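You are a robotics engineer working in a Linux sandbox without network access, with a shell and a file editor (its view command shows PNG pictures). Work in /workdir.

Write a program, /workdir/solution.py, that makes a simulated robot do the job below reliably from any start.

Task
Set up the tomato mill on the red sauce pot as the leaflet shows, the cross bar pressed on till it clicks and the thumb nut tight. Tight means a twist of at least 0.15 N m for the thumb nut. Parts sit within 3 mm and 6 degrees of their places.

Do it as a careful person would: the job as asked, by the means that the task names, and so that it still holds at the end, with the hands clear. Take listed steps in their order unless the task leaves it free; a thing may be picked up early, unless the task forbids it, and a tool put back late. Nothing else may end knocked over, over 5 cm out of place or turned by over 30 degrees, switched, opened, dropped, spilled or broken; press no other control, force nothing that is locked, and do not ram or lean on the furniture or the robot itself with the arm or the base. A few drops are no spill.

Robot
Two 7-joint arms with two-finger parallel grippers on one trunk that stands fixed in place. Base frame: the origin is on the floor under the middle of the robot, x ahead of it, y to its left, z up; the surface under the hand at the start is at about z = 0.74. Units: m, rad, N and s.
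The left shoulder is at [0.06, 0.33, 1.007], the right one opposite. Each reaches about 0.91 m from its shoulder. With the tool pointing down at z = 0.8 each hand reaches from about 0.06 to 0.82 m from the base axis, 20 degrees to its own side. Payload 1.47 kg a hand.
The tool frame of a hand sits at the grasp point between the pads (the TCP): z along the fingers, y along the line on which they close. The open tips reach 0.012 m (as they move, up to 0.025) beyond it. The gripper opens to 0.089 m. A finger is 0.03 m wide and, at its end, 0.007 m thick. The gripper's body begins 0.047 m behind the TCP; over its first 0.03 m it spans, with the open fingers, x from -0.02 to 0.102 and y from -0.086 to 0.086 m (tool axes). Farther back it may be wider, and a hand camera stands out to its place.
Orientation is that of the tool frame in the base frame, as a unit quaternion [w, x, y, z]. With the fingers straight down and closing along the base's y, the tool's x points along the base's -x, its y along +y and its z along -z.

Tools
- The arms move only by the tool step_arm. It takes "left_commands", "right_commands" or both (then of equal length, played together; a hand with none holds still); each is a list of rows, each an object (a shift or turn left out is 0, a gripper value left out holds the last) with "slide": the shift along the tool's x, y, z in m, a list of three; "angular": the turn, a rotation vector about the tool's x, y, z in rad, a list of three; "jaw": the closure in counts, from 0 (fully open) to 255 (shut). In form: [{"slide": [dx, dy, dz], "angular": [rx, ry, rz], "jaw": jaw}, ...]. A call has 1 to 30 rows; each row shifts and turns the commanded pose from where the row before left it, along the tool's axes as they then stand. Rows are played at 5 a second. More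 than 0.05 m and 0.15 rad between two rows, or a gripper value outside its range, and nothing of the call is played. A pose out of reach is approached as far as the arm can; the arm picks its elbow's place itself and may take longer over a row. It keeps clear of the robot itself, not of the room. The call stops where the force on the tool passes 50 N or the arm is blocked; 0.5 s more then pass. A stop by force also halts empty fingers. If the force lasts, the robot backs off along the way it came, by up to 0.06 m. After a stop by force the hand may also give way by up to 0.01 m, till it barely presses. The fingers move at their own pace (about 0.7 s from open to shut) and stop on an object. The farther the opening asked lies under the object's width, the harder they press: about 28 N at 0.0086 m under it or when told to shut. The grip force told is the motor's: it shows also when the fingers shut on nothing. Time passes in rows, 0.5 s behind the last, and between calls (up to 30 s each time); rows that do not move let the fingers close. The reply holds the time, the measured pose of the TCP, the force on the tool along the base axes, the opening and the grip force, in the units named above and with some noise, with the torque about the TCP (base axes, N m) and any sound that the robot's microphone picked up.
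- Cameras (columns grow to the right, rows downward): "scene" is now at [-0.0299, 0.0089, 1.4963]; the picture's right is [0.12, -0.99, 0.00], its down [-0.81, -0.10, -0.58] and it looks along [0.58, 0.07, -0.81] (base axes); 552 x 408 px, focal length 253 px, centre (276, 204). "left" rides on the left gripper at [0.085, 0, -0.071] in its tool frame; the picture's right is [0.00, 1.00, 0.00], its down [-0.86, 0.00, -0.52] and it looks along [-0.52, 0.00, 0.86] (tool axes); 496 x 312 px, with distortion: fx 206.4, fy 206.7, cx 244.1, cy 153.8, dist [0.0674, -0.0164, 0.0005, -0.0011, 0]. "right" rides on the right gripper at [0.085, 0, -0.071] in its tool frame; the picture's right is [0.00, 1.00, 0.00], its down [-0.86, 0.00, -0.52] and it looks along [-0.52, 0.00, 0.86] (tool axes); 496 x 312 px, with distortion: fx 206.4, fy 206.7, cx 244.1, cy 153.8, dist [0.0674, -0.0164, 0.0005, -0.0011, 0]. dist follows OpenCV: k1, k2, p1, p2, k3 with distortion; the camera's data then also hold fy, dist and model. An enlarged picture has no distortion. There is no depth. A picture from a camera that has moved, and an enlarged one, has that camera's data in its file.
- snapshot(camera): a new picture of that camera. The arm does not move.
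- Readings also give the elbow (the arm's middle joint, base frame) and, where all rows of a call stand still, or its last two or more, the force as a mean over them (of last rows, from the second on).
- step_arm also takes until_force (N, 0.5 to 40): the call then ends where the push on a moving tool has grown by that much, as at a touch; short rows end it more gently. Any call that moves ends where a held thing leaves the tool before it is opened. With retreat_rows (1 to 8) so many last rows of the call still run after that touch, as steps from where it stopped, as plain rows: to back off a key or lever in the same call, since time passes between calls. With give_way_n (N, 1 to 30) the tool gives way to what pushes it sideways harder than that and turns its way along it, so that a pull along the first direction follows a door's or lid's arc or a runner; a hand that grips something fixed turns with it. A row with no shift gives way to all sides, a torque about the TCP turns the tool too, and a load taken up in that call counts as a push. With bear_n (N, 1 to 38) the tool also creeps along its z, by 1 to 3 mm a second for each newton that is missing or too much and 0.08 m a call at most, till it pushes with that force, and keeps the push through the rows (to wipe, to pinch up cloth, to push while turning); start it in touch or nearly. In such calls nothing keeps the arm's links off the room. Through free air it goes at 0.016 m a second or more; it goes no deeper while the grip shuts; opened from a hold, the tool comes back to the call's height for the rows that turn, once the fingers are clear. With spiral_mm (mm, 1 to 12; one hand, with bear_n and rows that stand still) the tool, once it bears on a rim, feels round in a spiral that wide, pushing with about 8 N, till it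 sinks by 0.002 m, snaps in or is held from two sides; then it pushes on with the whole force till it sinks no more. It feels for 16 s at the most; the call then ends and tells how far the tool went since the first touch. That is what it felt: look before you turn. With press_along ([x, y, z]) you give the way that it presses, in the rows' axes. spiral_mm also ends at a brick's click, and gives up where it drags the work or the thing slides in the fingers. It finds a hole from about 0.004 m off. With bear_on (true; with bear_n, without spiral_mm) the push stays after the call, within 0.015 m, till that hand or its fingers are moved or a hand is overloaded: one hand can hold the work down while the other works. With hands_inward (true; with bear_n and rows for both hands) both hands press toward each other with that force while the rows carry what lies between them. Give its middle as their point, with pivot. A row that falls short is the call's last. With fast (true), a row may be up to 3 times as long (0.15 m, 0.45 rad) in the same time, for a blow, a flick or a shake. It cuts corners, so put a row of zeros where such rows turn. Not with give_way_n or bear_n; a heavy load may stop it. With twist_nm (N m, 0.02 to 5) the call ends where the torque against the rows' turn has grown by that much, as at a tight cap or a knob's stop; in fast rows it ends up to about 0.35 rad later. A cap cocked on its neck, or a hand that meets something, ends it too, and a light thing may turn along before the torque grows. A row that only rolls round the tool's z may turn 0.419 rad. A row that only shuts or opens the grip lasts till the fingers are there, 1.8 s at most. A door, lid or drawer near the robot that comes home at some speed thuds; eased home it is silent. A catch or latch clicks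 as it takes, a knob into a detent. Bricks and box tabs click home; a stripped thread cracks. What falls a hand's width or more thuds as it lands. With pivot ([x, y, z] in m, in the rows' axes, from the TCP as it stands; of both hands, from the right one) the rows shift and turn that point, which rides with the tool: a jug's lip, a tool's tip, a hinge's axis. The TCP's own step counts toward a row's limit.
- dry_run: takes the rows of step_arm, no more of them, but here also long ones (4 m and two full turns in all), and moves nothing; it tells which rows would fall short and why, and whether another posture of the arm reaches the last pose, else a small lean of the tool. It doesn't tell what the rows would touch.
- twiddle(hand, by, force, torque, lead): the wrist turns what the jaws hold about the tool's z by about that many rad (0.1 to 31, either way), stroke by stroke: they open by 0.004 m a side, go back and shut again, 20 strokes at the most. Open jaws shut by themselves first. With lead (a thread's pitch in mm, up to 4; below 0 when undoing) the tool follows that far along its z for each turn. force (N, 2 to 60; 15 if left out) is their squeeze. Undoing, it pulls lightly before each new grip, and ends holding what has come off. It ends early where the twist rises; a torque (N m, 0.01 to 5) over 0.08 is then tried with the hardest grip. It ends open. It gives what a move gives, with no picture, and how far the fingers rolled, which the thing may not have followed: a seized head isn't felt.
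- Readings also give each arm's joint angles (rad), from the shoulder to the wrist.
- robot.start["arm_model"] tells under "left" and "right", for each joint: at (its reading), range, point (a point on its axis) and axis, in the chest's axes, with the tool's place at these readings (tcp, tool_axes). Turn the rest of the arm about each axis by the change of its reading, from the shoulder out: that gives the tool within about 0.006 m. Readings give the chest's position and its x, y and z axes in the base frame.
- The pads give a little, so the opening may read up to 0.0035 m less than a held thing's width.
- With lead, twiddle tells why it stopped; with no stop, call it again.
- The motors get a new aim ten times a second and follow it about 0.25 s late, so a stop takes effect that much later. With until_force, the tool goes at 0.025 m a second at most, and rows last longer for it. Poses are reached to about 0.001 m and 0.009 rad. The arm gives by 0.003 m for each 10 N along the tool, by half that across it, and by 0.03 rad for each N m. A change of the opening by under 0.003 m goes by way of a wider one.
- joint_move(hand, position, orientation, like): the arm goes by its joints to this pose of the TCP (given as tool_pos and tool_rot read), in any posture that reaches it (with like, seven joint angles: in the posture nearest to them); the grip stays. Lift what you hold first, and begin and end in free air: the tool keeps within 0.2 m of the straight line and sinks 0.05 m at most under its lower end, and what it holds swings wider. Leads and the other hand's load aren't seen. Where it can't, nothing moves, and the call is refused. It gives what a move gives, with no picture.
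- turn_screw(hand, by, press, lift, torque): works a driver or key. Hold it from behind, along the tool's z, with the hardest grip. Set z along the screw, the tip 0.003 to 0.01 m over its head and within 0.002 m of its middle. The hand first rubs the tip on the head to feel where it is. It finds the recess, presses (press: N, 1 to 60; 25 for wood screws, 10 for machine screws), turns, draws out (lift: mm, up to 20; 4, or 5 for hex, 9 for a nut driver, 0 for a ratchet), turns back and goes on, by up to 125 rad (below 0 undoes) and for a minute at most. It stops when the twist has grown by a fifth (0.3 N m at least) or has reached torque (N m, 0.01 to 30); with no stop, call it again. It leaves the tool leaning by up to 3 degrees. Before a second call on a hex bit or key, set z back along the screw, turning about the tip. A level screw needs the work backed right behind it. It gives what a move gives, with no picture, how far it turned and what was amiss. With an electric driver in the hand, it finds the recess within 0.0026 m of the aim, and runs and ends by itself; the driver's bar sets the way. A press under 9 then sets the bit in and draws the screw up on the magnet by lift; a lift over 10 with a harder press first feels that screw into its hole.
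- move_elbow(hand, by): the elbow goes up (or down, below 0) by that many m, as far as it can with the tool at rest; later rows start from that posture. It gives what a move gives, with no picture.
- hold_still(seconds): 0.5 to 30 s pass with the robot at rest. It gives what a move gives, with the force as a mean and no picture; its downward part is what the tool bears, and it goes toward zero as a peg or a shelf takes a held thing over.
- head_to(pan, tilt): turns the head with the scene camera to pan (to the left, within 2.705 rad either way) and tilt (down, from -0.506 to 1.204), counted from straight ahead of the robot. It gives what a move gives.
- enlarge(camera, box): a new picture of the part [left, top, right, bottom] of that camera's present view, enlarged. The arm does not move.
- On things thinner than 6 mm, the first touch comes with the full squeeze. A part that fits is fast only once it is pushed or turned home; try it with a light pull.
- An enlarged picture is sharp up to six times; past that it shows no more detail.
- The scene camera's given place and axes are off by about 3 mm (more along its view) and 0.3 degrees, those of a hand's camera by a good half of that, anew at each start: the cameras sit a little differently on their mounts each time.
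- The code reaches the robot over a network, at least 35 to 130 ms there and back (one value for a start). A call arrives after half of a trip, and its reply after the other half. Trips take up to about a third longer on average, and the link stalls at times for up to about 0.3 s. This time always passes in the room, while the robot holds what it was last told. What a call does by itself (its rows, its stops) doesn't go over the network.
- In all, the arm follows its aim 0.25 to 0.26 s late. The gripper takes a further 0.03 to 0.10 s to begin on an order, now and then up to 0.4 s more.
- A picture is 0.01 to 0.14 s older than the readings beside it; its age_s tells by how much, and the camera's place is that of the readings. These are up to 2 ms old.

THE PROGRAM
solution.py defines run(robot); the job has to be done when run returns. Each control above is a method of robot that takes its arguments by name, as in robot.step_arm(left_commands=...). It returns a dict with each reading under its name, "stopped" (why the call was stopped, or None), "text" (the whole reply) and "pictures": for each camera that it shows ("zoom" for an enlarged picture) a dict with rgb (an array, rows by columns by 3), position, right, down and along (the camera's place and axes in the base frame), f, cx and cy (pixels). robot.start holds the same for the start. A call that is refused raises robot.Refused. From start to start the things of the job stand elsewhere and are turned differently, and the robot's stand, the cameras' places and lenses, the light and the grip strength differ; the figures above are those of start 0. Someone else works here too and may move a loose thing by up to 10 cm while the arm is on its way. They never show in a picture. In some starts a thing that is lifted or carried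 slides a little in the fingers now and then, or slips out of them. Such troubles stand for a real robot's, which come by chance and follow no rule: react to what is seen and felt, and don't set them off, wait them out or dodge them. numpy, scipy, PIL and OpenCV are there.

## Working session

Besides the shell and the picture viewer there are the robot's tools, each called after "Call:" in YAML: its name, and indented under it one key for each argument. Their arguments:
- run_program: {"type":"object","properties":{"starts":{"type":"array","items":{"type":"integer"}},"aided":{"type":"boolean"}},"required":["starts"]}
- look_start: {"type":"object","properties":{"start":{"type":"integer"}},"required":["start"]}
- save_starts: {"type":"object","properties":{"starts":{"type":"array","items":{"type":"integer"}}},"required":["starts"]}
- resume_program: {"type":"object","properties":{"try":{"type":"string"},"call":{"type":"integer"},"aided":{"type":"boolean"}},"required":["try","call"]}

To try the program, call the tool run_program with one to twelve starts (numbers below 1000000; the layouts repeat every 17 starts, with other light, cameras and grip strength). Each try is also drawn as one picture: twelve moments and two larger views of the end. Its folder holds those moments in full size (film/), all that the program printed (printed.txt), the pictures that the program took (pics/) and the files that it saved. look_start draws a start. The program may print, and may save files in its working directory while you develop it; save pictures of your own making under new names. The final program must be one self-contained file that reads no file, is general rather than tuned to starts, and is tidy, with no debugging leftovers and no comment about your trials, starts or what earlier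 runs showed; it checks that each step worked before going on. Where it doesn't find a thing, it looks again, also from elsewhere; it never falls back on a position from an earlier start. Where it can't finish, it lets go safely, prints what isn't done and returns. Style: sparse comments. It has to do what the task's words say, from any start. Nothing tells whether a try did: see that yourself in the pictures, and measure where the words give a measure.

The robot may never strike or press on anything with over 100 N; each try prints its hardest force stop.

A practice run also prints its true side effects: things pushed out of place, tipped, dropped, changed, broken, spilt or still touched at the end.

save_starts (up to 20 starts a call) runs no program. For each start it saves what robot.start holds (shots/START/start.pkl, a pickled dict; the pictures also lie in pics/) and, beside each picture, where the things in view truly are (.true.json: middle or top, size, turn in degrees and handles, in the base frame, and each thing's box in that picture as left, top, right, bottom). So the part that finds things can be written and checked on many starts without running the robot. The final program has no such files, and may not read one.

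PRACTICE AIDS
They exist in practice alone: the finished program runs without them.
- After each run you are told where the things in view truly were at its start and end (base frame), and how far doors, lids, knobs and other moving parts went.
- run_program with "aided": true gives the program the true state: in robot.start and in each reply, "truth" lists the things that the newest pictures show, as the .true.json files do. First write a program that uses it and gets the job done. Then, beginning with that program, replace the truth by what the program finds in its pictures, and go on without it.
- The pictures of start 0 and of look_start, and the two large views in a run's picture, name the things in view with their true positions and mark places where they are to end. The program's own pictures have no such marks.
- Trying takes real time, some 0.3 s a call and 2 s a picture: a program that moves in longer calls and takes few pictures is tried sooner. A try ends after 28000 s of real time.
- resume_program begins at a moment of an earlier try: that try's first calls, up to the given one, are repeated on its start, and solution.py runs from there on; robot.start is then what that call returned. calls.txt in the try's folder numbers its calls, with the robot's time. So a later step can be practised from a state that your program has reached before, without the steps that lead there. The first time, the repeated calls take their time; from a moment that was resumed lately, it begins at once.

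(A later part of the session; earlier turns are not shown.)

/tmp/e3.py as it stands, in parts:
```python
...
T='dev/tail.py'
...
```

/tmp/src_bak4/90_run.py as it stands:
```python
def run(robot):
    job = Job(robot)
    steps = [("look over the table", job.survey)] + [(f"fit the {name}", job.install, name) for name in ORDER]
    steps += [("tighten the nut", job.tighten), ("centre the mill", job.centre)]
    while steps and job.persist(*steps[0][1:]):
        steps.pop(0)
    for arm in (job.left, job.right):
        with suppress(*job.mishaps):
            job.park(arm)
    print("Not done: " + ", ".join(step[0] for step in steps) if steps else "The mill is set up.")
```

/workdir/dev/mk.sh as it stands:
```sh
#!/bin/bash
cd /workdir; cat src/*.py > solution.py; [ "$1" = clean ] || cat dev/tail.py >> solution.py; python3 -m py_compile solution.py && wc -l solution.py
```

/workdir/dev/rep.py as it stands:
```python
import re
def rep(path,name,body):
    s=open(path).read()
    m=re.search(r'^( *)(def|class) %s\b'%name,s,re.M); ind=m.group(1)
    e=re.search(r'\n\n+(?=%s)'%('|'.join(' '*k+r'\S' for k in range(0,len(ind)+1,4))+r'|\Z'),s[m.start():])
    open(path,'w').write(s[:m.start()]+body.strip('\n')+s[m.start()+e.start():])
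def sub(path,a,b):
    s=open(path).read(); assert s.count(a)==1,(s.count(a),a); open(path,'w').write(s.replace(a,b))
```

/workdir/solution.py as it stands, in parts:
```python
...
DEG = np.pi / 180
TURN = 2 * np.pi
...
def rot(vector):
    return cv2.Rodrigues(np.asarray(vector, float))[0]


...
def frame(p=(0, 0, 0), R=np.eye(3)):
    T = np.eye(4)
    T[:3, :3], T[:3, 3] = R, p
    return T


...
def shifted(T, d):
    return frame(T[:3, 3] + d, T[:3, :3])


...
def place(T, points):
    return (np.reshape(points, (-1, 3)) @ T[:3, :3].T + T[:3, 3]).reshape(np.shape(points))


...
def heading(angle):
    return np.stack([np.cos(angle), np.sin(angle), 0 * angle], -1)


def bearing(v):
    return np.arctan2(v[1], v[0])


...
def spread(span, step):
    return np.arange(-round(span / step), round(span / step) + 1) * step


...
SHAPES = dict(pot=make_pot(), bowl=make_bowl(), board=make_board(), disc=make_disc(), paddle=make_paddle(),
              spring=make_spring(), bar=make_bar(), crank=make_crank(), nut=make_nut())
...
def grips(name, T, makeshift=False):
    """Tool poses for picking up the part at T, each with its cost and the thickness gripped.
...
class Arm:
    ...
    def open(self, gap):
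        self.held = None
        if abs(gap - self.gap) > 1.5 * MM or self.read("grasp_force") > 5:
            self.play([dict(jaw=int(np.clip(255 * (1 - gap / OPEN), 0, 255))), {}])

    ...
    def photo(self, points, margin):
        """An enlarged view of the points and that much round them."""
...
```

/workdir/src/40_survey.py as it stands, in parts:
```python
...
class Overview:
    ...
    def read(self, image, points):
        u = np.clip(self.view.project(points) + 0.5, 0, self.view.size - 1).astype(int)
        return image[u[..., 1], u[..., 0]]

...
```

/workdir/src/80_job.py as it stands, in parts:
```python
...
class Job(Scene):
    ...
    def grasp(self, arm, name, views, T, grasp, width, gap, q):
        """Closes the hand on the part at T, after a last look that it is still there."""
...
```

```bash
cd /workdir; cat src/10_head.py src/60_arm.py src/90_run.py
```

```text
"""Sets up the tomato mill on the sauce pot.

Every part is found by matching a model of its shape to the pictures: roughly in the head camera,
then closely in a hand camera. The left hand sets the bowl and stops the crank; the right hand fits the rest.
"""
from contextlib import suppress
from itertools import product

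import cv2
import numpy as np
from scipy.sparse.csgraph import dijkstra
from scipy.spatial import cKDTree
from scipy.spatial.transform import Rotation

cv2.setNumThreads(1)

TABLE = 0.74
X, Y, Z = np.eye(3)
MM = 0.001
DEG = np.pi / 180
TURN = 2 * np.pi


class Setback(Exception):
    """A step did not work; it may be tried again."""


# ---------------------------------------------------------------- frames

def rot(vector):
    return cv2.Rodrigues(np.asarray(vector, float))[0]


def rotvec(R):
    return Rotation.from_matrix(R[:3, :3]).as_rotvec()


def frame(p=(0, 0, 0), R=np.eye(3)):
    T = np.eye(4)
    T[:3, :3], T[:3, 3] = R, p
    return T


def spin(angle, axis=Z):
    return frame(R=rot(angle * axis))


def shifted(T, d):
    return frame(T[:3, 3] + d, T[:3, :3])


def nudge(T, way, turn):
    """The move that shifts the pose T that way and turns it about its own upright."""
    return frame(T[:3, 3] + way, rot(turn * Z)) @ frame(-T[:3, 3])


def inv(T):
    return frame(-T[:3, 3] @ T[:3, :3], T[:3, :3].T)


def place(T, points):
    return (np.reshape(points, (-1, 3)) @ T[:3, :3].T + T[:3, 3]).reshape(np.shape(points))


def dot(a, b):
    return np.einsum("...i,...i", a, b)


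def norm(v):
    return np.sqrt(dot(v, v))


def unit(v):
    return v / (norm(v)[..., None] + 1e-12)


def heading(angle):
    return np.stack([np.cos(angle), np.sin(angle), 0 * angle], -1)


def bearing(v):
    return np.arctan2(v[1], v[0])


def wrap(angle, period=TURN):
    return (angle + period / 2) % period - period / 2


def lean(T):
    return np.arccos(np.clip(T[2, 2], -1, 1))


def around(count):
    return np.arange(count) * TURN / count


def spread(span, step):
    return np.arange(-round(span / step), round(span / step) + 1) * step


def grid(*ranges):
    return np.array(list(product(*ranges)), float)


def pointing(yaw, tilt=0.0):
    """Tool axes with the camera side towards yaw, and the fingers down but leaning that way by tilt."""
    return rot(yaw * Z) @ rot((np.pi - tilt) * Y) @ rot(np.pi * Z)


# ---------------------------------------------------------------- moving an arm

class Arm:
    """One arm with its gripper and camera. aim is the pose last commanded; held is the name of the part it holds."""

    def __init__(self, robot, readings, side):
        self.robot, self.readings, self.side = robot, readings, side
        self.chain, self.mount = Chain(robot.start, side), np.zeros(6)
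        self.camera = robot.start["pictures"][side]
        self.aim = self.pose
        self.eye = inv(self.aim) @ View(self.camera).pose
        self.held, self.grasp, self.taken, self.width, self.snapped = None, None, None, 0, False

    def read(self, key):
        return np.array(self.readings[self.side + "_" + key])

    @property
    def pose(self):
        return frame(self.read("tool_pos"), Rotation.from_quat(np.roll(self.read("tool_rot"), -1)).as_matrix())

    @property
    def gap(self):
        return max(float(self.read("finger_gap")), 0.0)

    def call(self, control, **arguments):
        reply = getattr(self.robot, control)(**arguments)
        self.readings.update(reply)
        self.snapped |= "snap" in reply["text"] or "click" in reply["text"]
        if reply["stopped"]:
            self.aim = self.pose
        if self.held and (self.gap < 0.4 * self.width or "left the tool" in str(reply["stopped"])):
            name, self.held = self.held, None
            raise Setback(f"the {name} slipped out of the hand")
        return reply

    def play(self, rows, **guards):
        """Plays rows; tells whether the last of them was reached."""
        for first in range(0, len(rows), 30):
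            if self.call("step_arm", **{self.side + "_commands": rows[first:first + 30]}, **guards)["stopped"]:
                return False
        return True

    def slide(self, goal, step=0.02, still=1, **guards):
        """Moves the tool straight to goal; tells whether it got there."""
        way, turn = goal[:3, 3] - self.aim[:3, 3], rotvec(inv(self.aim) @ goal)
        count = int(max(norm(way) / step, norm(turn) / 0.12)) + 1
        rows = [dict(slide=(way @ self.aim[:3, :3] @ rot(turn * i / count) / count).tolist(), angular=(turn / count).tolist())
                for i in range(count)]
        self.aim = goal
        return self.play(rows + [{}] * still, **guards)

    def shift(self, way, **options):
        return self.slide(shifted(self.aim, way), **options)

    def steer(self, spot):
        """Brings the tool over spot, by its readings."""
        for _ in range(3):
            self.shift(0.8 * (spot - self.pose[:3, 3]) * [1, 1, 0], still=2)
            if norm((spot - self.pose[:3, 3])[:2]) < 0.35 * MM:
                break

    def swing(self, goal, q, splits=3):
        """Moves to goal by the joints, into the posture q. A wide or refused move is made in two halves."""
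        now = self.read("joint angles")
        if not splits or abs(q - now).max() < (1.6 if self.held else 3):
            try:
                quaternion = np.roll(Rotation.from_matrix(goal[:3, :3]).as_quat(), 1)
                self.aim, before = goal, self.aim
                self.call("joint_move", hand=self.side, position=goal[:3, 3].tolist(), orientation=quaternion.tolist(),
                          like=q.tolist())
                if norm((self.pose - goal)[:3, 3]) < 0.008 and norm(rotvec(inv(self.pose) @ goal)) < 0.06:
                    return
                self.aim, splits = self.pose, 0
            except self.robot.Refused:
                self.aim = before
        if not splits:
            raise Setback(f"the {self.side} arm did not get where it was sent")
        middle = (now + q) / 2
        self.swing(self.chain.forward(middle[None])[0][0], middle, splits - 1)
        self.swing(goal, q, splits - 1)

    def open(self, gap):
        self.held = None
        if abs(gap - self.gap) > 1.5 * MM or self.read("grasp_force") > 5:
            self.play([dict(jaw=int(np.clip(255 * (1 - gap / OPEN), 0, 255))), {}])

    def shut(self):
        self.play([dict(jaw=255), {}])

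    def photo(self, points, margin):
        """An enlarged view of the points and that much round them."""
        camera, local = self.camera, place(inv(self.pose @ self.eye), points)
        size = np.array(camera["rgb"].shape[1::-1])
        u = (local[:, :2] / np.maximum(local[:, 2:], 0.02)).clip(-1.3, 1.3)
        u = u * (1 + 0.05 * (u * u).sum(1, keepdims=True)) * camera["f"] + [camera["cx"], camera["cy"]]
        border = margin * camera["f"] / max(np.median(local[:, 2]), 0.05)
        low, high = (u.min(0) - border).clip(0, size), (u.max(0) + border).clip(0, size)
        box = size * np.clip(((high - low) / size).max(), 0.17, 1)
        low = ((low + high - box) / 2).clip(0, size - box)
        picture = self.robot.enlarge(camera=self.side, box=[int(n) for n in (*low, *(low + box))])["pictures"]["zoom"]
        return View(picture, self.mount, place(self.pose, finger_faces(self.gap)))

    def load(self):
        """Points of the held part in the tool frame."""
        hull = SHAPES[self.held].hull
        return place(self.grasp, hull[::len(hull) // 400 + 1])

    def outline(self):
        """Points on the arm and its hand, for the other arm to keep off."""
        balls = self.chain.links(self.read("joint angles")[None])[0]
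        directions = unit(grid((-1, 0, 1), (-1, 0, 1), (-1, 0, 1)))
        corners = place(self.pose, hand_corners(self.gap)).reshape(-1, 3)
        return np.vstack([(balls[:, None] + LINK * directions).reshape(-1, 3), corners])

    def choose(self, options, obstacles, count=1, care=0.0):
        """Ranks options of (cost, tool poses, finger gap) by reach and clearance.

        Gives the best of them as (cost, index, joint angles at the first pose).
        """
        if not options:
            return []
        poses = np.array([option[1] for option in options])
        costs, postures = np.full(len(poses), np.inf), np.zeros((len(poses), 7))
        for swivel in SWIVELS if self.side == "right" else SWIVELS[:1]:
            q, good = self.chain.solve(poses.reshape(-1, 4, 4), swivel)
            cost = np.full(len(q), np.inf)
            cost[good] = obstacles.of_links(self.chain.links(q[good])) + 0.5 * ramp(q[good, 3], 0.7, 0.45)
            q = q.reshape(len(poses), -1, 7)
            cost = cost.reshape(len(poses), -1).max(1) + 0.2 * swivel + 100 * (np.ptp(q[..., 6], axis=1) > 2)
            cost += 0.05 * norm(q[:, 0] - self.read("joint angles"))
            postures[cost < costs], costs = q[cost < costs, 0], np.minimum(cost, costs)
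        costs += [option[0] for option in options]
        ranked = []
        for i in np.argsort(costs):
            if costs[i] > (ranked[count - 1][0] if len(ranked) >= count else 50):
                break
            cost = costs[i] + max(obstacles.of_hand(pose, options[i][2], care) for pose in poses[i])
            if cost < 50:
                ranked = sorted(ranked + [(cost, i, postures[i])], key=lambda entry: entry[0])
        return ranked[:count]

    def hazard(self, postures, ends, obstacles):
        """The cost of passing through each posture; the farther it is from both ends of the way, the more room it needs."""
        tools = self.chain.forward(postures)[0]
        gaps = np.array([obstacles.to_hand(T, self.gap).min() for T in tools])
        if self.held:
            gaps = np.minimum(gaps, obstacles.gaps(np.array([place(T, self.load()) for T in tools]), 0.055).min(1) - 2 * MM)
        room = np.minimum(0.12 * norm(postures[:, None] - ends).min(1), 0.032)
        return 3 * (room / np.maximum(gaps, MM) - 0.6).clip(0) ** 2 + obstacles.of_links(self.chain.links(postures))

    def detours(self, T, swivel, wall):
        """Poses beside and over T by which to leave or approach it, each with its posture."""
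        beside = T[:3, 3] + np.vstack([0 * Z, -0.06 * T[:3, 2], 0.06 * heading(around(6)) + 0.01 * Z])
        spots = [beside[1:]]
        for height in (0.95, 1.01, 1.08):
            raised = np.maximum(beside, [0, wall + 0.08 + 1.5 * (height - 0.95), height])
            out = (raised - 0.25 * T[:3, 2] - self.chain.shoulder) * [1, 1, 0]
            spots.append(raised - unit(out) * (norm(out) - 0.67 + 0.6 * (height - 0.95)).clip(0)[:, None])
        poses = np.array([frame(p, T[:3, :3]) for p in np.unique(np.vstack(spots).round(2), axis=0)])
        q, good = self.chain.solve(poses, swivel)
        return list(zip(poses[good], q[good]))

    def route(self, goal, q, obstacles):
        """The cost and the stops of the best way to goal. A leg is checked only once it is part of the most promising way."""
        now = self.read("joint angles")
        stops = [(self.aim, now), (goal, q)]
        stops += self.detours(self.aim, now[2], obstacles.wall) + self.detours(goal, q[2], obstacles.wall)
        postures = np.array([stop[1] for stop in stops])
        hazards = np.r_[0, 0, self.hazard(postures[2:], postures[:2], obstacles)]
        lengths = norm(postures[:, None] - postures)
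        costs, checked = 0.4 + 0.1 * lengths + np.maximum(hazards[:, None], hazards), np.eye(len(stops), dtype=bool)
        while True:
            hopes = np.where(checked, costs, (1.2 * costs + 0.2) * (checked.sum() < 400))
            totals, onward = dijkstra(hopes, indices=1, return_predecessors=True)
            path = [0]
            while path[-1] != 1:
                path.append(onward[path[-1]])
            legs = [leg for leg in zip(path, path[1:]) if not checked[leg]]
            if not legs:
                return totals[0], [stops[i] for i in path[1:]]
            for i, j in legs:
                way = np.linspace(postures[i], postures[j], int(lengths[i, j] / 0.05) + 3)[1:-1]
                hazard = self.hazard(way, postures[:2], obstacles).max()
                costs[i, j] = costs[j, i] = max(costs[i, j], 0.4 + 0.1 * lengths[i, j] + hazard)
                checked[i, j] = checked[j, i] = True

    def travel(self, goal, q, obstacles):
        for stop in self.route(goal, q, obstacles)[1]:
            self.swing(*stop)


def run(robot):
    job = Job(robot)
    steps = [("look over the table", job.survey), ("measure the wall", job.measure_wall)]
    steps += [(f"fit the {name}", job.install, name) for name in ORDER]
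    steps += [("tighten the nut", job.tighten), ("centre the mill", job.centre)]
    while steps and job.persist(*steps[0][1:]):
        steps.pop(0)
    for arm in (job.left, job.right):
        with suppress(*job.mishaps):
            job.park(arm)
    print("Not done: " + ", ".join(step[0] for step in steps) if steps else "The mill is set up.")
```

```bash
cd /workdir; sed -n 36,44p src/40_survey.py; echo ...; sed -n 24,32p src/70_scene.py; echo ...; sed -n 294,302p src/80_job.py; echo ...; sed -n 372,383p src/80_job.py
```

```text
def postures(name, unusual):
    """The turns in which a part may lie on the table: the usual ones, or those after a fall."""
    if unusual:
        keeled = [rot(tilt * DEG * heading(TURN / 4 + side * a)) for tilt, a in ((40, 0.82), (65, 2.27), (83, 1.07)) for side in (1, -1)]
        rests, step = dict(bowl=(keeled, 4), paddle=(tipped(116, 8), 10), disc=(tipped(160), 20), bar=(tipped(90), 3),
                           crank=(tipped(90, 2) + [rot(155 * DEG * Y)], 8), nut=(tipped(180), 360)).get(name, ([], 360))
    elif name in ("spring", "nut"):
        return [np.eye(3)] + [rot(a * Z) @ rot(X * TURN / 4) for a in around(20)]
...


def propped(T):
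    """The poses near T in which the bar leans on something with one of its long edges."""
    turns = [rot((bearing(T[:, 0]) + yaw) * Z) @ rot(roll * DEG * X) for yaw in spread(0.03, 0.015) for roll in (30, -30, 55, -55)]
    return [shifted(resting("bar", R), place(T, SHAPES["bar"].centre) * [1, 1, 0]) for R in turns]


def best_match(name, views, starts, shifts, step, others):
...
            ranked = taker.choose([(0, [P @ frame(-0.07 * Z), P], gap)], obstacles)
            if ranked and self.setting(taker, grasp, giver.width, rests, 0.06, obstacles):
                giver.travel(offers[i][1][0], q, obstacles)
                self.look_in_hand(giver)
                T = aliases("bar", giver.pose @ giver.grasp)[1]
                self.grasp(taker, "bar", [giver.photo(place(T, SHAPES["bar"].hull), 0.01)], T, grasp, giver.width, gap, ranked[0][2])
                giver.open(gap)
                giver.slide(giver.aim @ frame(-0.07 * Z))
                self.use(taker)
...

    def drag(self, arm, name, views, goal):
        """Grips a thing and slides it to goal, with all that hangs on it."""
        T = self.things[name]
        move, way = goal @ inv(T), unit((goal - T)[:3, 3])
        found = grips(name, T, True)
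        options = [(cost + 3 * abs(P[:3, 0] @ way), [P @ frame(-0.07 * Z), P, move @ P, shifted(move @ P, 0.06 * Z)], width + 0.016)
                   for cost, P, width in found]
        ranked = arm.choose(options, self.obstacles(name))
        if not ranked:
            raise Setback(f"the {name} cannot be gripped to move it")
        _, i, q = ranked[0]
```

```bash
cd /workdir; python3 - <<'EOF'
exec(open('dev/rep.py').read())
sub('src/40_survey.py','''        keeled = [rot(tilt * DEG * heading(TURN / 4 + side * a)) for tilt, a in ((40, 0.82), (65, 2.27), (83, 1.07)) for side in (1, -1)]
''','''        keeled = [rot(tilt * DEG * heading(TURN / 4 + side * a))
                  for tilt, a in ((40, 0.82), (65, 2.27), (83, 1.07)) for side in (1, -1)]
''')
sub('src/70_scene.py','''    turns = [rot((bearing(T[:, 0]) + yaw) * Z) @ rot(roll * DEG * X) for yaw in spread(0.03, 0.015) for roll in (30, -30, 55, -55)]
''','''    turns = [rot((bearing(T[:, 0]) + yaw) * Z) @ rot(roll * DEG * X)
             for yaw in spread(0.03, 0.015) for roll in (30, -30, 55, -55)]
''')
sub('src/80_job.py','''                self.grasp(taker, "bar", [giver.photo(place(T, SHAPES["bar"].hull), 0.01)], T, grasp, giver.width, gap, ranked[0][2])
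''','''                views = [giver.photo(place(T, SHAPES["bar"].hull), 0.01)]
                self.grasp(taker, "bar", views, T, grasp, giver.width, gap, ranked[0][2])
''')
sub('src/80_job.py','''        found = grips(name, T, True)
        options = [(cost + 3 * abs(P[:3, 0] @ way), [P @ frame(-0.07 * Z), P, move @ P, shifted(move @ P, 0.06 * Z)], width + 0.016)
                   for cost, P, width in found]
''','''        found = grips(name, T, True)
        options = [(cost + 3 * abs(P[:3, 0] @ way), [P @ frame(-0.07 * Z), P, move @ P, shifted(move @ P, 0.06 * Z)],
                    width + 0.016) for cost, P, width in found]
''')
EOF
sed -n 278,308p src/80_job.py; dev/mk.sh clean; awk 'length>130' solution.py | wc -l; cp solution.py /tmp/sol_final1.py; md5sum solution.py
```

```text
                push, turn = arm.read("wrist_force"), arm.read("wrist_torque")[2]
                P = shifted(arm.aim, give(push) - 1.2 * MM * (push[2] < 14) * Z)
                arm.slide(frame(P[:3, 3], rot(0.045 * turn * (abs(turn) > 0.05) * Z) @ P[:3, :3]))
        return arm.snapped

    def turn_over(self):
        """Passes the bar on edge to the left hand, which lays it down other side up."""
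        giver, taker, obstacles = self.right, self.left, self.obstacles("bar")
        self.things["bar"] = giver.pose @ giver.grasp
        gap, rests = giver.width + 0.02, self.rests(giver, "bar", spare=3)
        grasps = [spin(flip) @ giver.grasp @ frame(x * X) for flip in around(2) for x in (0.05, -0.05)]
        poses = [frame(spot, rot(roll * Y) @ rot(X * TURN / 4)) for spot in grid((0.36, 0.44), spread(0.1, 0.1), [1.12])
                 for roll in around(8)]
        offers = [(-obstacles.room(T[:3, 3], 0.8), [T @ inv(giver.grasp)], giver.gap) for T in poses]
        for (_, i, q), grasp in product(giver.choose(offers, obstacles, 12), grasps):
            P = aliases("bar", poses[i])[1] @ inv(grasp)
            ranked = taker.choose([(0, [P @ frame(-0.07 * Z), P], gap)], obstacles)
            if ranked and self.setting(taker, grasp, giver.width, rests, 0.06, obstacles):
                giver.travel(offers[i][1][0], q, obstacles)
                self.look_in_hand(giver)
                T = aliases("bar", giver.pose @ giver.grasp)[1]
                views = [giver.photo(place(T, SHAPES["bar"].hull), 0.01)]
                self.grasp(taker, "bar", views, T, grasp, giver.width, gap, ranked[0][2])
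                giver.open(gap)
                giver.slide(giver.aim @ frame(-0.07 * Z))
                self.use(taker)
                return self.set_aside(taker, rests)

    def check_base(self, arm, name):
        """Looks at what the held part goes onto; gives the move by which that has been shifted since it was measured."""
        base = "pot" if name == "bowl" else "bowl"
1995 solution.py
0
5e1685ef20e26e6a2bc094467b210291  solution.py
```

Call:
run_program:
  starts: [300,301,302,303,304,305,306,307,308,309,310,311]
  aided: false

```text
start 300: the program ran to its end; ended at 810 s after 431 calls; force stops 0; side effects: none; picture: runs/045_start300/film.png
truly, at the start (base frame, m): sauce pot middle [0.548, 0.032, 0.79], turned -176.0 degrees; mill bowl middle [0.616, 0.402, 0.788], turned 109.0 degrees; sieve disc middle [0.471, -0.175, 0.751], turned 63.0 degrees; mill paddle middle [0.773, -0.405, 0.8], turned -79.0 degrees; coil spring middle [0.703, -0.241, 0.748], turned 86.0 degrees; mill crank middle [0.474, -0.343, 0.765], turned 6.0 degrees; cross bar middle [0.558, -0.444, 0.744], turned 2.0 degrees; thumb nut middle [0.675, -0.303, 0.75], turned 163.0 degrees
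truly, at the end (base frame, m): sauce pot middle [0.548, 0.032, 0.79], turned -176.0 degrees; mill bowl middle [0.496, 0.028, 0.852], turned 94.0 degrees; sieve disc middle [0.548, 0.031, 0.819], turned 98.0 degrees; mill paddle middle [0.548, 0.032, 0.871], turned 42.0 degrees; coil spring middle [0.547, 0.032, 0.871], turned 103.0 degrees; mill crank middle [0.516, 0.06, 0.93], turned 138.0 degrees; cross bar middle [0.548, 0.032, 0.892], turned 94.0 degrees; thumb nut middle [0.547, 0.033, 0.928], turned -177.0 degrees
The mill is set up.

start 301: the program ran to its end; ended at 937 s after 497 calls; force stops 0; side effects: none; picture: runs/045_start301/film.png
truly, at the start (base frame, m): sauce pot middle [0.725, 0.113, 0.79], turned 180.0 degrees; mill bowl middle [0.557, 0.397, 0.788], turned -67.0 degrees; sieve disc middle [0.475, -0.065, 0.751], turned -133.0 degrees; mill paddle middle [0.814, -0.062, 0.801], turned -151.0 degrees; coil spring middle [0.698, -0.289, 0.748], turned -1.0 degrees; mill crank middle [0.505, -0.22, 0.765], turned 0.0 degrees; cross bar middle [0.646, -0.32, 0.744], turned -4.0 degrees; thumb nut middle [0.574, -0.38, 0.75], turned -8.0 degrees
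truly, at the end (base frame, m): sauce pot middle [0.584, 0.071, 0.79], turned 180.0 degrees; mill bowl middle [0.532, 0.07, 0.852], turned 89.0 degrees; sieve disc middle [0.584, 0.07, 0.819], turned -134.0 degrees; mill paddle middle [0.584, 0.071, 0.871], turned 41.0 degrees; coil spring middle [0.584, 0.071, 0.871], turned 123.0 degrees; mill crank middle [0.554, 0.098, 0.931], turned 138.0 degrees; cross bar middle [0.585, 0.07, 0.892], turned 89.0 degrees; thumb nut middle [0.584, 0.071, 0.928], turned 107.0 degrees
setback: the spring does not sit in its place
The mill is set up.

start 302: the program ran to its end; ended at 884 s after 441 calls; force stops 0; side effects: none; picture: runs/045_start302/film.png
truly, at the start (base frame, m): sauce pot middle [0.65, -0.028, 0.79], turned -95.0 degrees; mill bowl middle [0.562, 0.317, 0.788], turned -136.0 degrees; sieve disc middle [0.359, -0.106, 0.751], turned -16.0 degrees; mill paddle middle [0.493, -0.52, 0.8], turned -80.0 degrees; coil spring middle [0.657, -0.312, 0.769], turned -106.0 degrees; mill crank middle [0.486, -0.255, 0.765], turned -158.0 degrees; cross bar middle [0.345, -0.396, 0.744], turned -9.0 degrees; thumb nut middle [0.478, -0.091, 0.75], turned -143.0 degrees; drying board middle [0.654, -0.313, 0.754], turned -123.0 degrees
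truly, at the end (base frame, m): sauce pot middle [0.65, -0.028, 0.79], turned -95.0 degrees; mill bowl middle [0.656, 0.024, 0.852], turned -5.0 degrees; sieve disc middle [0.651, -0.028, 0.819], turned 8.0 degrees; mill paddle middle [0.65, -0.028, 0.871], turned -140.0 degrees; coil spring middle [0.65, -0.028, 0.871], turned 126.0 degrees; mill crank middle [0.619, 0.0, 0.93], turned 137.0 degrees; cross bar middle [0.651, -0.029, 0.892], turned -6.0 degrees; thumb nut middle [0.649, -0.028, 0.928], turned -37.0 degrees
setback: the bar slipped out of the hand
The mill is set up.

start 303: the program ran to its end; ended at 898 s after 480 calls; force stops 0; side effects: none; picture: runs/045_start303/film.png
truly, at the start (base frame, m): sauce pot middle [0.548, 0.092, 0.79], turned 0.0 degrees; mill bowl middle [0.525, 0.388, 0.788], turned 72.0 degrees; sieve disc middle [0.392, -0.121, 0.751], turned 72.0 degrees; mill paddle middle [0.685, -0.115, 0.812], turned -2.0 degrees; coil spring middle [0.494, -0.165, 0.757], turned -54.0 degrees; mill crank middle [0.513, -0.272, 0.765], turned -10.0 degrees; cross bar middle [0.575, -0.398, 0.744], turned -164.0 degrees; thumb nut middle [0.829, -0.189, 0.75], turned -72.0 degrees; drying board middle [0.641, -0.191, 0.754], turned -90.0 degrees
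truly, at the end (base frame, m): sauce pot middle [0.548, 0.092, 0.79], turned 0.0 degrees; mill bowl middle [0.497, 0.09, 0.852], turned 90.0 degrees; sieve disc middle [0.549, 0.09, 0.819], turned 133.0 degrees; mill paddle middle [0.549, 0.09, 0.871], turned 130.0 degrees; coil spring middle [0.548, 0.09, 0.871], turned 103.0 degrees; mill crank middle [0.518, 0.118, 0.931], turned 138.0 degrees; cross bar middle [0.549, 0.091, 0.892], turned -90.0 degrees; thumb nut middle [0.548, 0.091, 0.928], turned -42.0 degrees
The mill is set up.

start 304: the program ran to its end; ended at 835 s after 434 calls; force stops 0; side effects: none; picture: runs/045_start304/film.png
truly, at the start (base frame, m): sauce pot middle [0.635, 0.008, 0.79], turned 4.0 degrees; mill bowl middle [0.495, 0.297, 0.788], turned -5.0 degrees; sieve disc middle [0.397, -0.293, 0.751], turned 76.0 degrees; mill paddle middle [0.716, -0.175, 0.801], turned 93.0 degrees; coil spring middle [0.666, -0.266, 0.769], turned -134.0 degrees; mill crank middle [0.372, -0.04, 0.765], turned -173.0 degrees; cross bar middle [0.64, -0.426, 0.744], turned -10.0 degrees; thumb nut middle [0.518, -0.525, 0.75], turned 156.0 degrees; drying board middle [0.63, -0.245, 0.754], turned -88.0 degrees
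truly, at the end (base frame, m): sauce pot middle [0.634, 0.008, 0.79], turned 4.0 degrees; mill bowl middle [0.583, 0.003, 0.852], turned 93.0 degrees; sieve disc middle [0.637, 0.006, 0.819], turned 169.0 degrees; mill paddle middle [0.636, 0.007, 0.871], turned 100.0 degrees; coil spring middle [0.637, 0.007, 0.871], turned -148.0 degrees; mill crank middle [0.624, 0.047, 0.93], turned 107.0 degrees; cross bar middle [0.636, 0.006, 0.892], turned 94.0 degrees; thumb nut middle [0.636, 0.008, 0.928], turned 124.0 degrees
The mill is set up.

start 305: the program ran to its end; ended at 866 s after 434 calls; force stops 0; side effects: none; picture: runs/045_start305/film.png
truly, at the start (base frame, m): sauce pot middle [0.533, 0.078, 0.79], turned -4.0 degrees; mill bowl middle [0.533, 0.378, 0.788], turned -72.0 degrees; sieve disc middle [0.438, -0.149, 0.751], turned 51.0 degrees; mill paddle middle [0.714, -0.351, 0.801], turned -6.0 degrees; coil spring middle [0.495, -0.42, 0.765], turned 32.0 degrees; mill crank middle [0.411, -0.292, 0.765], turned -136.0 degrees; cross bar middle [0.436, -0.408, 0.744], turned -14.0 degrees; thumb nut middle [0.639, -0.481, 0.75], turned 21.0 degrees; drying board middle [0.654, -0.25, 0.754], turned -101.0 degrees; tomato mill leaflet middle [0.861, 0.075, 0.873], turned -90.0 degrees
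truly, at the end (base frame, m): sauce pot middle [0.533, 0.078, 0.79], turned -4.0 degrees; mill bowl middle [0.48, 0.082, 0.852], turned 86.0 degrees; sieve disc middle [0.532, 0.08, 0.819], turned 79.0 degrees; mill paddle middle [0.714, -0.351, 0.801], turned -6.0 degrees; coil spring middle [0.495, -0.42, 0.765], turned 32.0 degrees; mill crank middle [0.411, -0.292, 0.765], turned -136.0 degrees; cross bar middle [0.436, -0.408, 0.744], turned -14.0 degrees; thumb nut middle [0.639, -0.481, 0.75], turned 21.0 degrees
setback: the disc does not sit in its place
the disc is not where it was expected: looking further
the disc is not where it was expected: looking further
setback: the disc is nowhere to be seen
the disc is not where it was expected: looking further
setback: the disc is nowhere to be seen
the disc is not where it was expected: looking further
setback: the disc is nowhere to be seen
the disc is not where it was expected: looking further
setback: the disc is nowhere to be seen
the disc is not where it was expected: looking further
setback: the disc is nowhere to be seen
the disc is not where it was expected: looking further
setback: the disc is nowhere to be seen
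the disc is not where it was expected: looking further
setback: the disc is nowhere to be seen
the disc is not where it was expected: looking further
setback: the disc is nowhere to be seen
the disc is not where it was expected: looking further
setback: the disc is nowhere to be seen
Not done: fit the disc, fit the paddle, fit the spring, fit the bar, fit the crank, fit the nut, tighten the nut, centre the mill

start 306: the program ran to its end; ended at 890 s after 433 calls; force stops 0; side effects: none; picture: runs/045_start306/film.png
truly, at the start (base frame, m): sauce pot middle [0.592, 0.063, 0.79], turned -6.0 degrees; mill bowl middle [0.451, 0.38, 0.788], turned 61.0 degrees; sieve disc middle [0.363, -0.13, 0.751], turned 104.0 degrees; mill paddle middle [0.557, -0.391, 0.8], turned 154.0 degrees; coil spring middle [0.693, -0.247, 0.757], turned 87.0 degrees; mill crank middle [0.332, -0.242, 0.765], turned -6.0 degrees; cross bar middle [0.402, -0.346, 0.744], turned 26.0 degrees; thumb nut middle [0.55, -0.226, 0.75], turned 13.0 degrees
truly, at the end (base frame, m): sauce pot middle [0.592, 0.063, 0.79], turned -6.0 degrees; mill bowl middle [0.54, 0.07, 0.852], turned 83.0 degrees; sieve disc middle [0.591, 0.064, 0.819], turned 42.0 degrees; mill paddle middle [0.557, -0.391, 0.8], turned 154.0 degrees; coil spring middle [0.693, -0.247, 0.757], turned 87.0 degrees; mill crank middle [0.332, -0.242, 0.765], turned -6.0 degrees; cross bar middle [0.402, -0.346, 0.744], turned 26.0 degrees; thumb nut middle [0.55, -0.226, 0.75], turned 13.0 degrees
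setback: the disc is not where it was expected
the disc is not where it was expected: looking further
the disc is not where it was expected: looking further
setback: the disc is nowhere to be seen
the disc is not where it was expected: looking further
setback: the disc is nowhere to be seen
the disc is not where it was expected: looking further
setback: the disc is nowhere to be seen
the disc is not where it was expected: looking further
setback: the disc is nowhere to be seen
the disc is not where it was expected: looking further
setback: the disc is nowhere to be seen
the disc is not where it was expected: looking further
setback: the disc is nowhere to be seen
the disc is not where it was expected: looking further
setback: the disc is nowhere to be seen
the disc is not where it was expected: looking further
setback: the disc is nowhere to be seen
the disc is not where it was expected: looking further
setback: the disc is nowhere to be seen
Not done: fit the disc, fit the paddle, fit the spring, fit the bar, fit the crank, fit the nut, tighten the nut, centre the mill

start 307: the program ran to its end; ended at 832 s after 428 calls; force stops 0; side effects: none; picture: runs/045_start307/film.png
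truly, at the start (base frame, m): sauce pot middle [0.664, 0.075, 0.79], turned -1.0 degrees; mill bowl middle [0.618, 0.382, 0.788], turned -3.0 degrees; sieve disc middle [0.422, -0.063, 0.751], turned 69.0 degrees; mill paddle middle [0.573, -0.414, 0.8], turned -94.0 degrees; coil spring middle [0.758, -0.271, 0.769], turned -108.0 degrees; mill crank middle [0.643, -0.192, 0.765], turned -1.0 degrees; cross bar middle [0.578, -0.361, 0.744], turned -26.0 degrees; thumb nut middle [0.629, -0.101, 0.75], turned -59.0 degrees
truly, at the end (base frame, m): sauce pot middle [0.601, 0.043, 0.79], turned -1.0 degrees; mill bowl middle [0.55, 0.043, 0.852], turned 88.0 degrees; sieve disc middle [0.604, 0.041, 0.819], turned 155.0 degrees; mill paddle middle [0.602, 0.042, 0.872], turned 40.0 degrees; coil spring middle [0.602, 0.042, 0.871], turned 13.0 degrees; mill crank middle [0.57, 0.071, 0.93], turned 137.0 degrees; cross bar middle [0.602, 0.041, 0.892], turned 88.0 degrees; thumb nut middle [0.6, 0.043, 0.928], turned -105.0 degrees
The mill is set up.

start 308: the program ran to its end; ended at 819 s after 450 calls; force stops 0; side effects: none; picture: runs/045_start308/film.png
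truly, at the start (base frame, m): sauce pot middle [0.61, 0.08, 0.79], turned 0.0 degrees; mill bowl middle [0.629, 0.387, 0.788], turned -48.0 degrees; sieve disc middle [0.551, -0.104, 0.751], turned 21.0 degrees; mill paddle middle [0.654, -0.38, 0.8], turned -128.0 degrees; coil spring middle [0.781, -0.213, 0.757], turned -88.0 degrees; mill crank middle [0.5, -0.256, 0.765], turned 111.0 degrees; cross bar middle [0.49, -0.361, 0.744], turned 0.0 degrees; thumb nut middle [0.585, -0.258, 0.75], turned 55.0 degrees; drying board middle [0.685, -0.185, 0.754], turned -90.0 degrees
truly, at the end (base frame, m): sauce pot middle [0.582, 0.072, 0.79], turned 0.0 degrees; mill bowl middle [0.53, 0.07, 0.852], turned 90.0 degrees; sieve disc middle [0.582, 0.069, 0.819], turned 55.0 degrees; mill paddle middle [0.582, 0.07, 0.871], turned -79.0 degrees; coil spring middle [0.582, 0.071, 0.871], turned -64.0 degrees; mill crank middle [0.569, 0.11, 0.93], turned 108.0 degrees; cross bar middle [0.582, 0.07, 0.892], turned 90.0 degrees; thumb nut middle [0.582, 0.071, 0.928], turned -64.0 degrees
setback: the crank has been moved
the crank is not where it was expected: looking further
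The mill is set up.

start 309: the program ran to its end; ended at 833 s after 446 calls; force stops 0; side effects: none; picture: runs/045_start309/film.png
truly, at the start (base frame, m): sauce pot middle [0.616, 0.065, 0.79], turned -3.0 degrees; mill bowl middle [0.673, 0.363, 0.788], turned -55.0 degrees; sieve disc middle [0.528, -0.174, 0.751], turned 13.0 degrees; mill paddle middle [0.648, -0.401, 0.8], turned -93.0 degrees; coil spring middle [0.73, -0.092, 0.757], turned 43.0 degrees; mill crank middle [0.424, -0.035, 0.765], turned 85.0 degrees; cross bar middle [0.632, -0.466, 0.744], turned -16.0 degrees; thumb nut middle [0.782, -0.338, 0.75], turned -44.0 degrees; drying board middle [0.678, -0.233, 0.754], turned -88.0 degrees
truly, at the end (base frame, m): sauce pot middle [0.595, 0.056, 0.79], turned -3.0 degrees; mill bowl middle [0.543, 0.057, 0.852], turned 86.0 degrees; sieve disc middle [0.596, 0.054, 0.819], turned 37.0 degrees; mill paddle middle [0.595, 0.054, 0.872], turned -81.0 degrees; coil spring middle [0.596, 0.055, 0.871], turned 48.0 degrees; mill crank middle [0.583, 0.095, 0.93], turned 106.0 degrees; cross bar middle [0.595, 0.054, 0.892], turned 86.0 degrees; thumb nut middle [0.595, 0.056, 0.928], turned -162.0 degrees
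The mill is set up.

start 310: the program ran to its end; ended at 831 s after 439 calls; force stops 0; side effects: none; picture: runs/045_start310/film.png
truly, at the start (base frame, m): sauce pot middle [0.579, 0.031, 0.79], turned 1.0 degrees; mill bowl middle [0.474, 0.351, 0.788], turned 25.0 degrees; sieve disc middle [0.442, -0.164, 0.751], turned -44.0 degrees; mill paddle middle [0.582, -0.494, 0.801], turned 22.0 degrees; coil spring middle [0.726, -0.334, 0.757], turned -17.0 degrees; mill crank middle [0.464, -0.32, 0.765], turned 56.0 degrees; cross bar middle [0.527, -0.424, 0.744], turned -14.0 degrees; thumb nut middle [0.36, -0.021, 0.75], turned -124.0 degrees; drying board middle [0.635, -0.235, 0.754], turned -90.0 degrees
truly, at the end (base frame, m): sauce pot middle [0.579, 0.031, 0.79], turned 1.0 degrees; mill bowl middle [0.528, 0.029, 0.852], turned 90.0 degrees; sieve disc middle [0.581, 0.03, 0.819], turned -48.0 degrees; mill paddle middle [0.58, 0.03, 0.871], turned 131.0 degrees; coil spring middle [0.579, 0.03, 0.871], turned 48.0 degrees; mill crank middle [0.55, 0.059, 0.93], turned 136.0 degrees; cross bar middle [0.58, 0.03, 0.892], turned 91.0 degrees; thumb nut middle [0.579, 0.031, 0.928], turned 133.0 degrees
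setback: the crank has been moved
the crank is not where it was expected: looking further
The mill is set up.

start 311: the program ran to its end; ended at 958 s after 505 calls; force stops 0; side effects: none; picture: runs/045_start311/film.png
truly, at the start (base frame, m): sauce pot middle [0.63, 0.08, 0.79], turned -7.0 degrees; mill bowl middle [0.503, 0.406, 0.788], turned 28.0 degrees; sieve disc middle [0.421, -0.124, 0.751], turned 177.0 degrees; mill paddle middle [0.598, -0.362, 0.801], turned -143.0 degrees; coil spring middle [0.603, -0.064, 0.757], turned -97.0 degrees; mill crank middle [0.565, -0.135, 0.765], turned 155.0 degrees; cross bar middle [0.568, -0.406, 0.744], turned -33.0 degrees; thumb nut middle [0.465, -0.229, 0.75], turned -76.0 degrees
truly, at the end (base frame, m): sauce pot middle [0.592, 0.059, 0.79], turned -7.0 degrees; mill bowl middle [0.541, 0.066, 0.852], turned 82.0 degrees; sieve disc middle [0.593, 0.058, 0.819], turned -136.0 degrees; mill paddle middle [0.593, 0.059, 0.872], turned -80.0 degrees; coil spring middle [0.593, 0.06, 0.871], turned -130.0 degrees; mill crank middle [0.58, 0.099, 0.93], turned 107.0 degrees; cross bar middle [0.593, 0.059, 0.892], turned -98.0 degrees; thumb nut middle [0.592, 0.06, 0.928], turned 168.0 degrees
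setback: the hand did not get hold of the pot
the pot is not where it was expected: looking further
The mill is set up.
```

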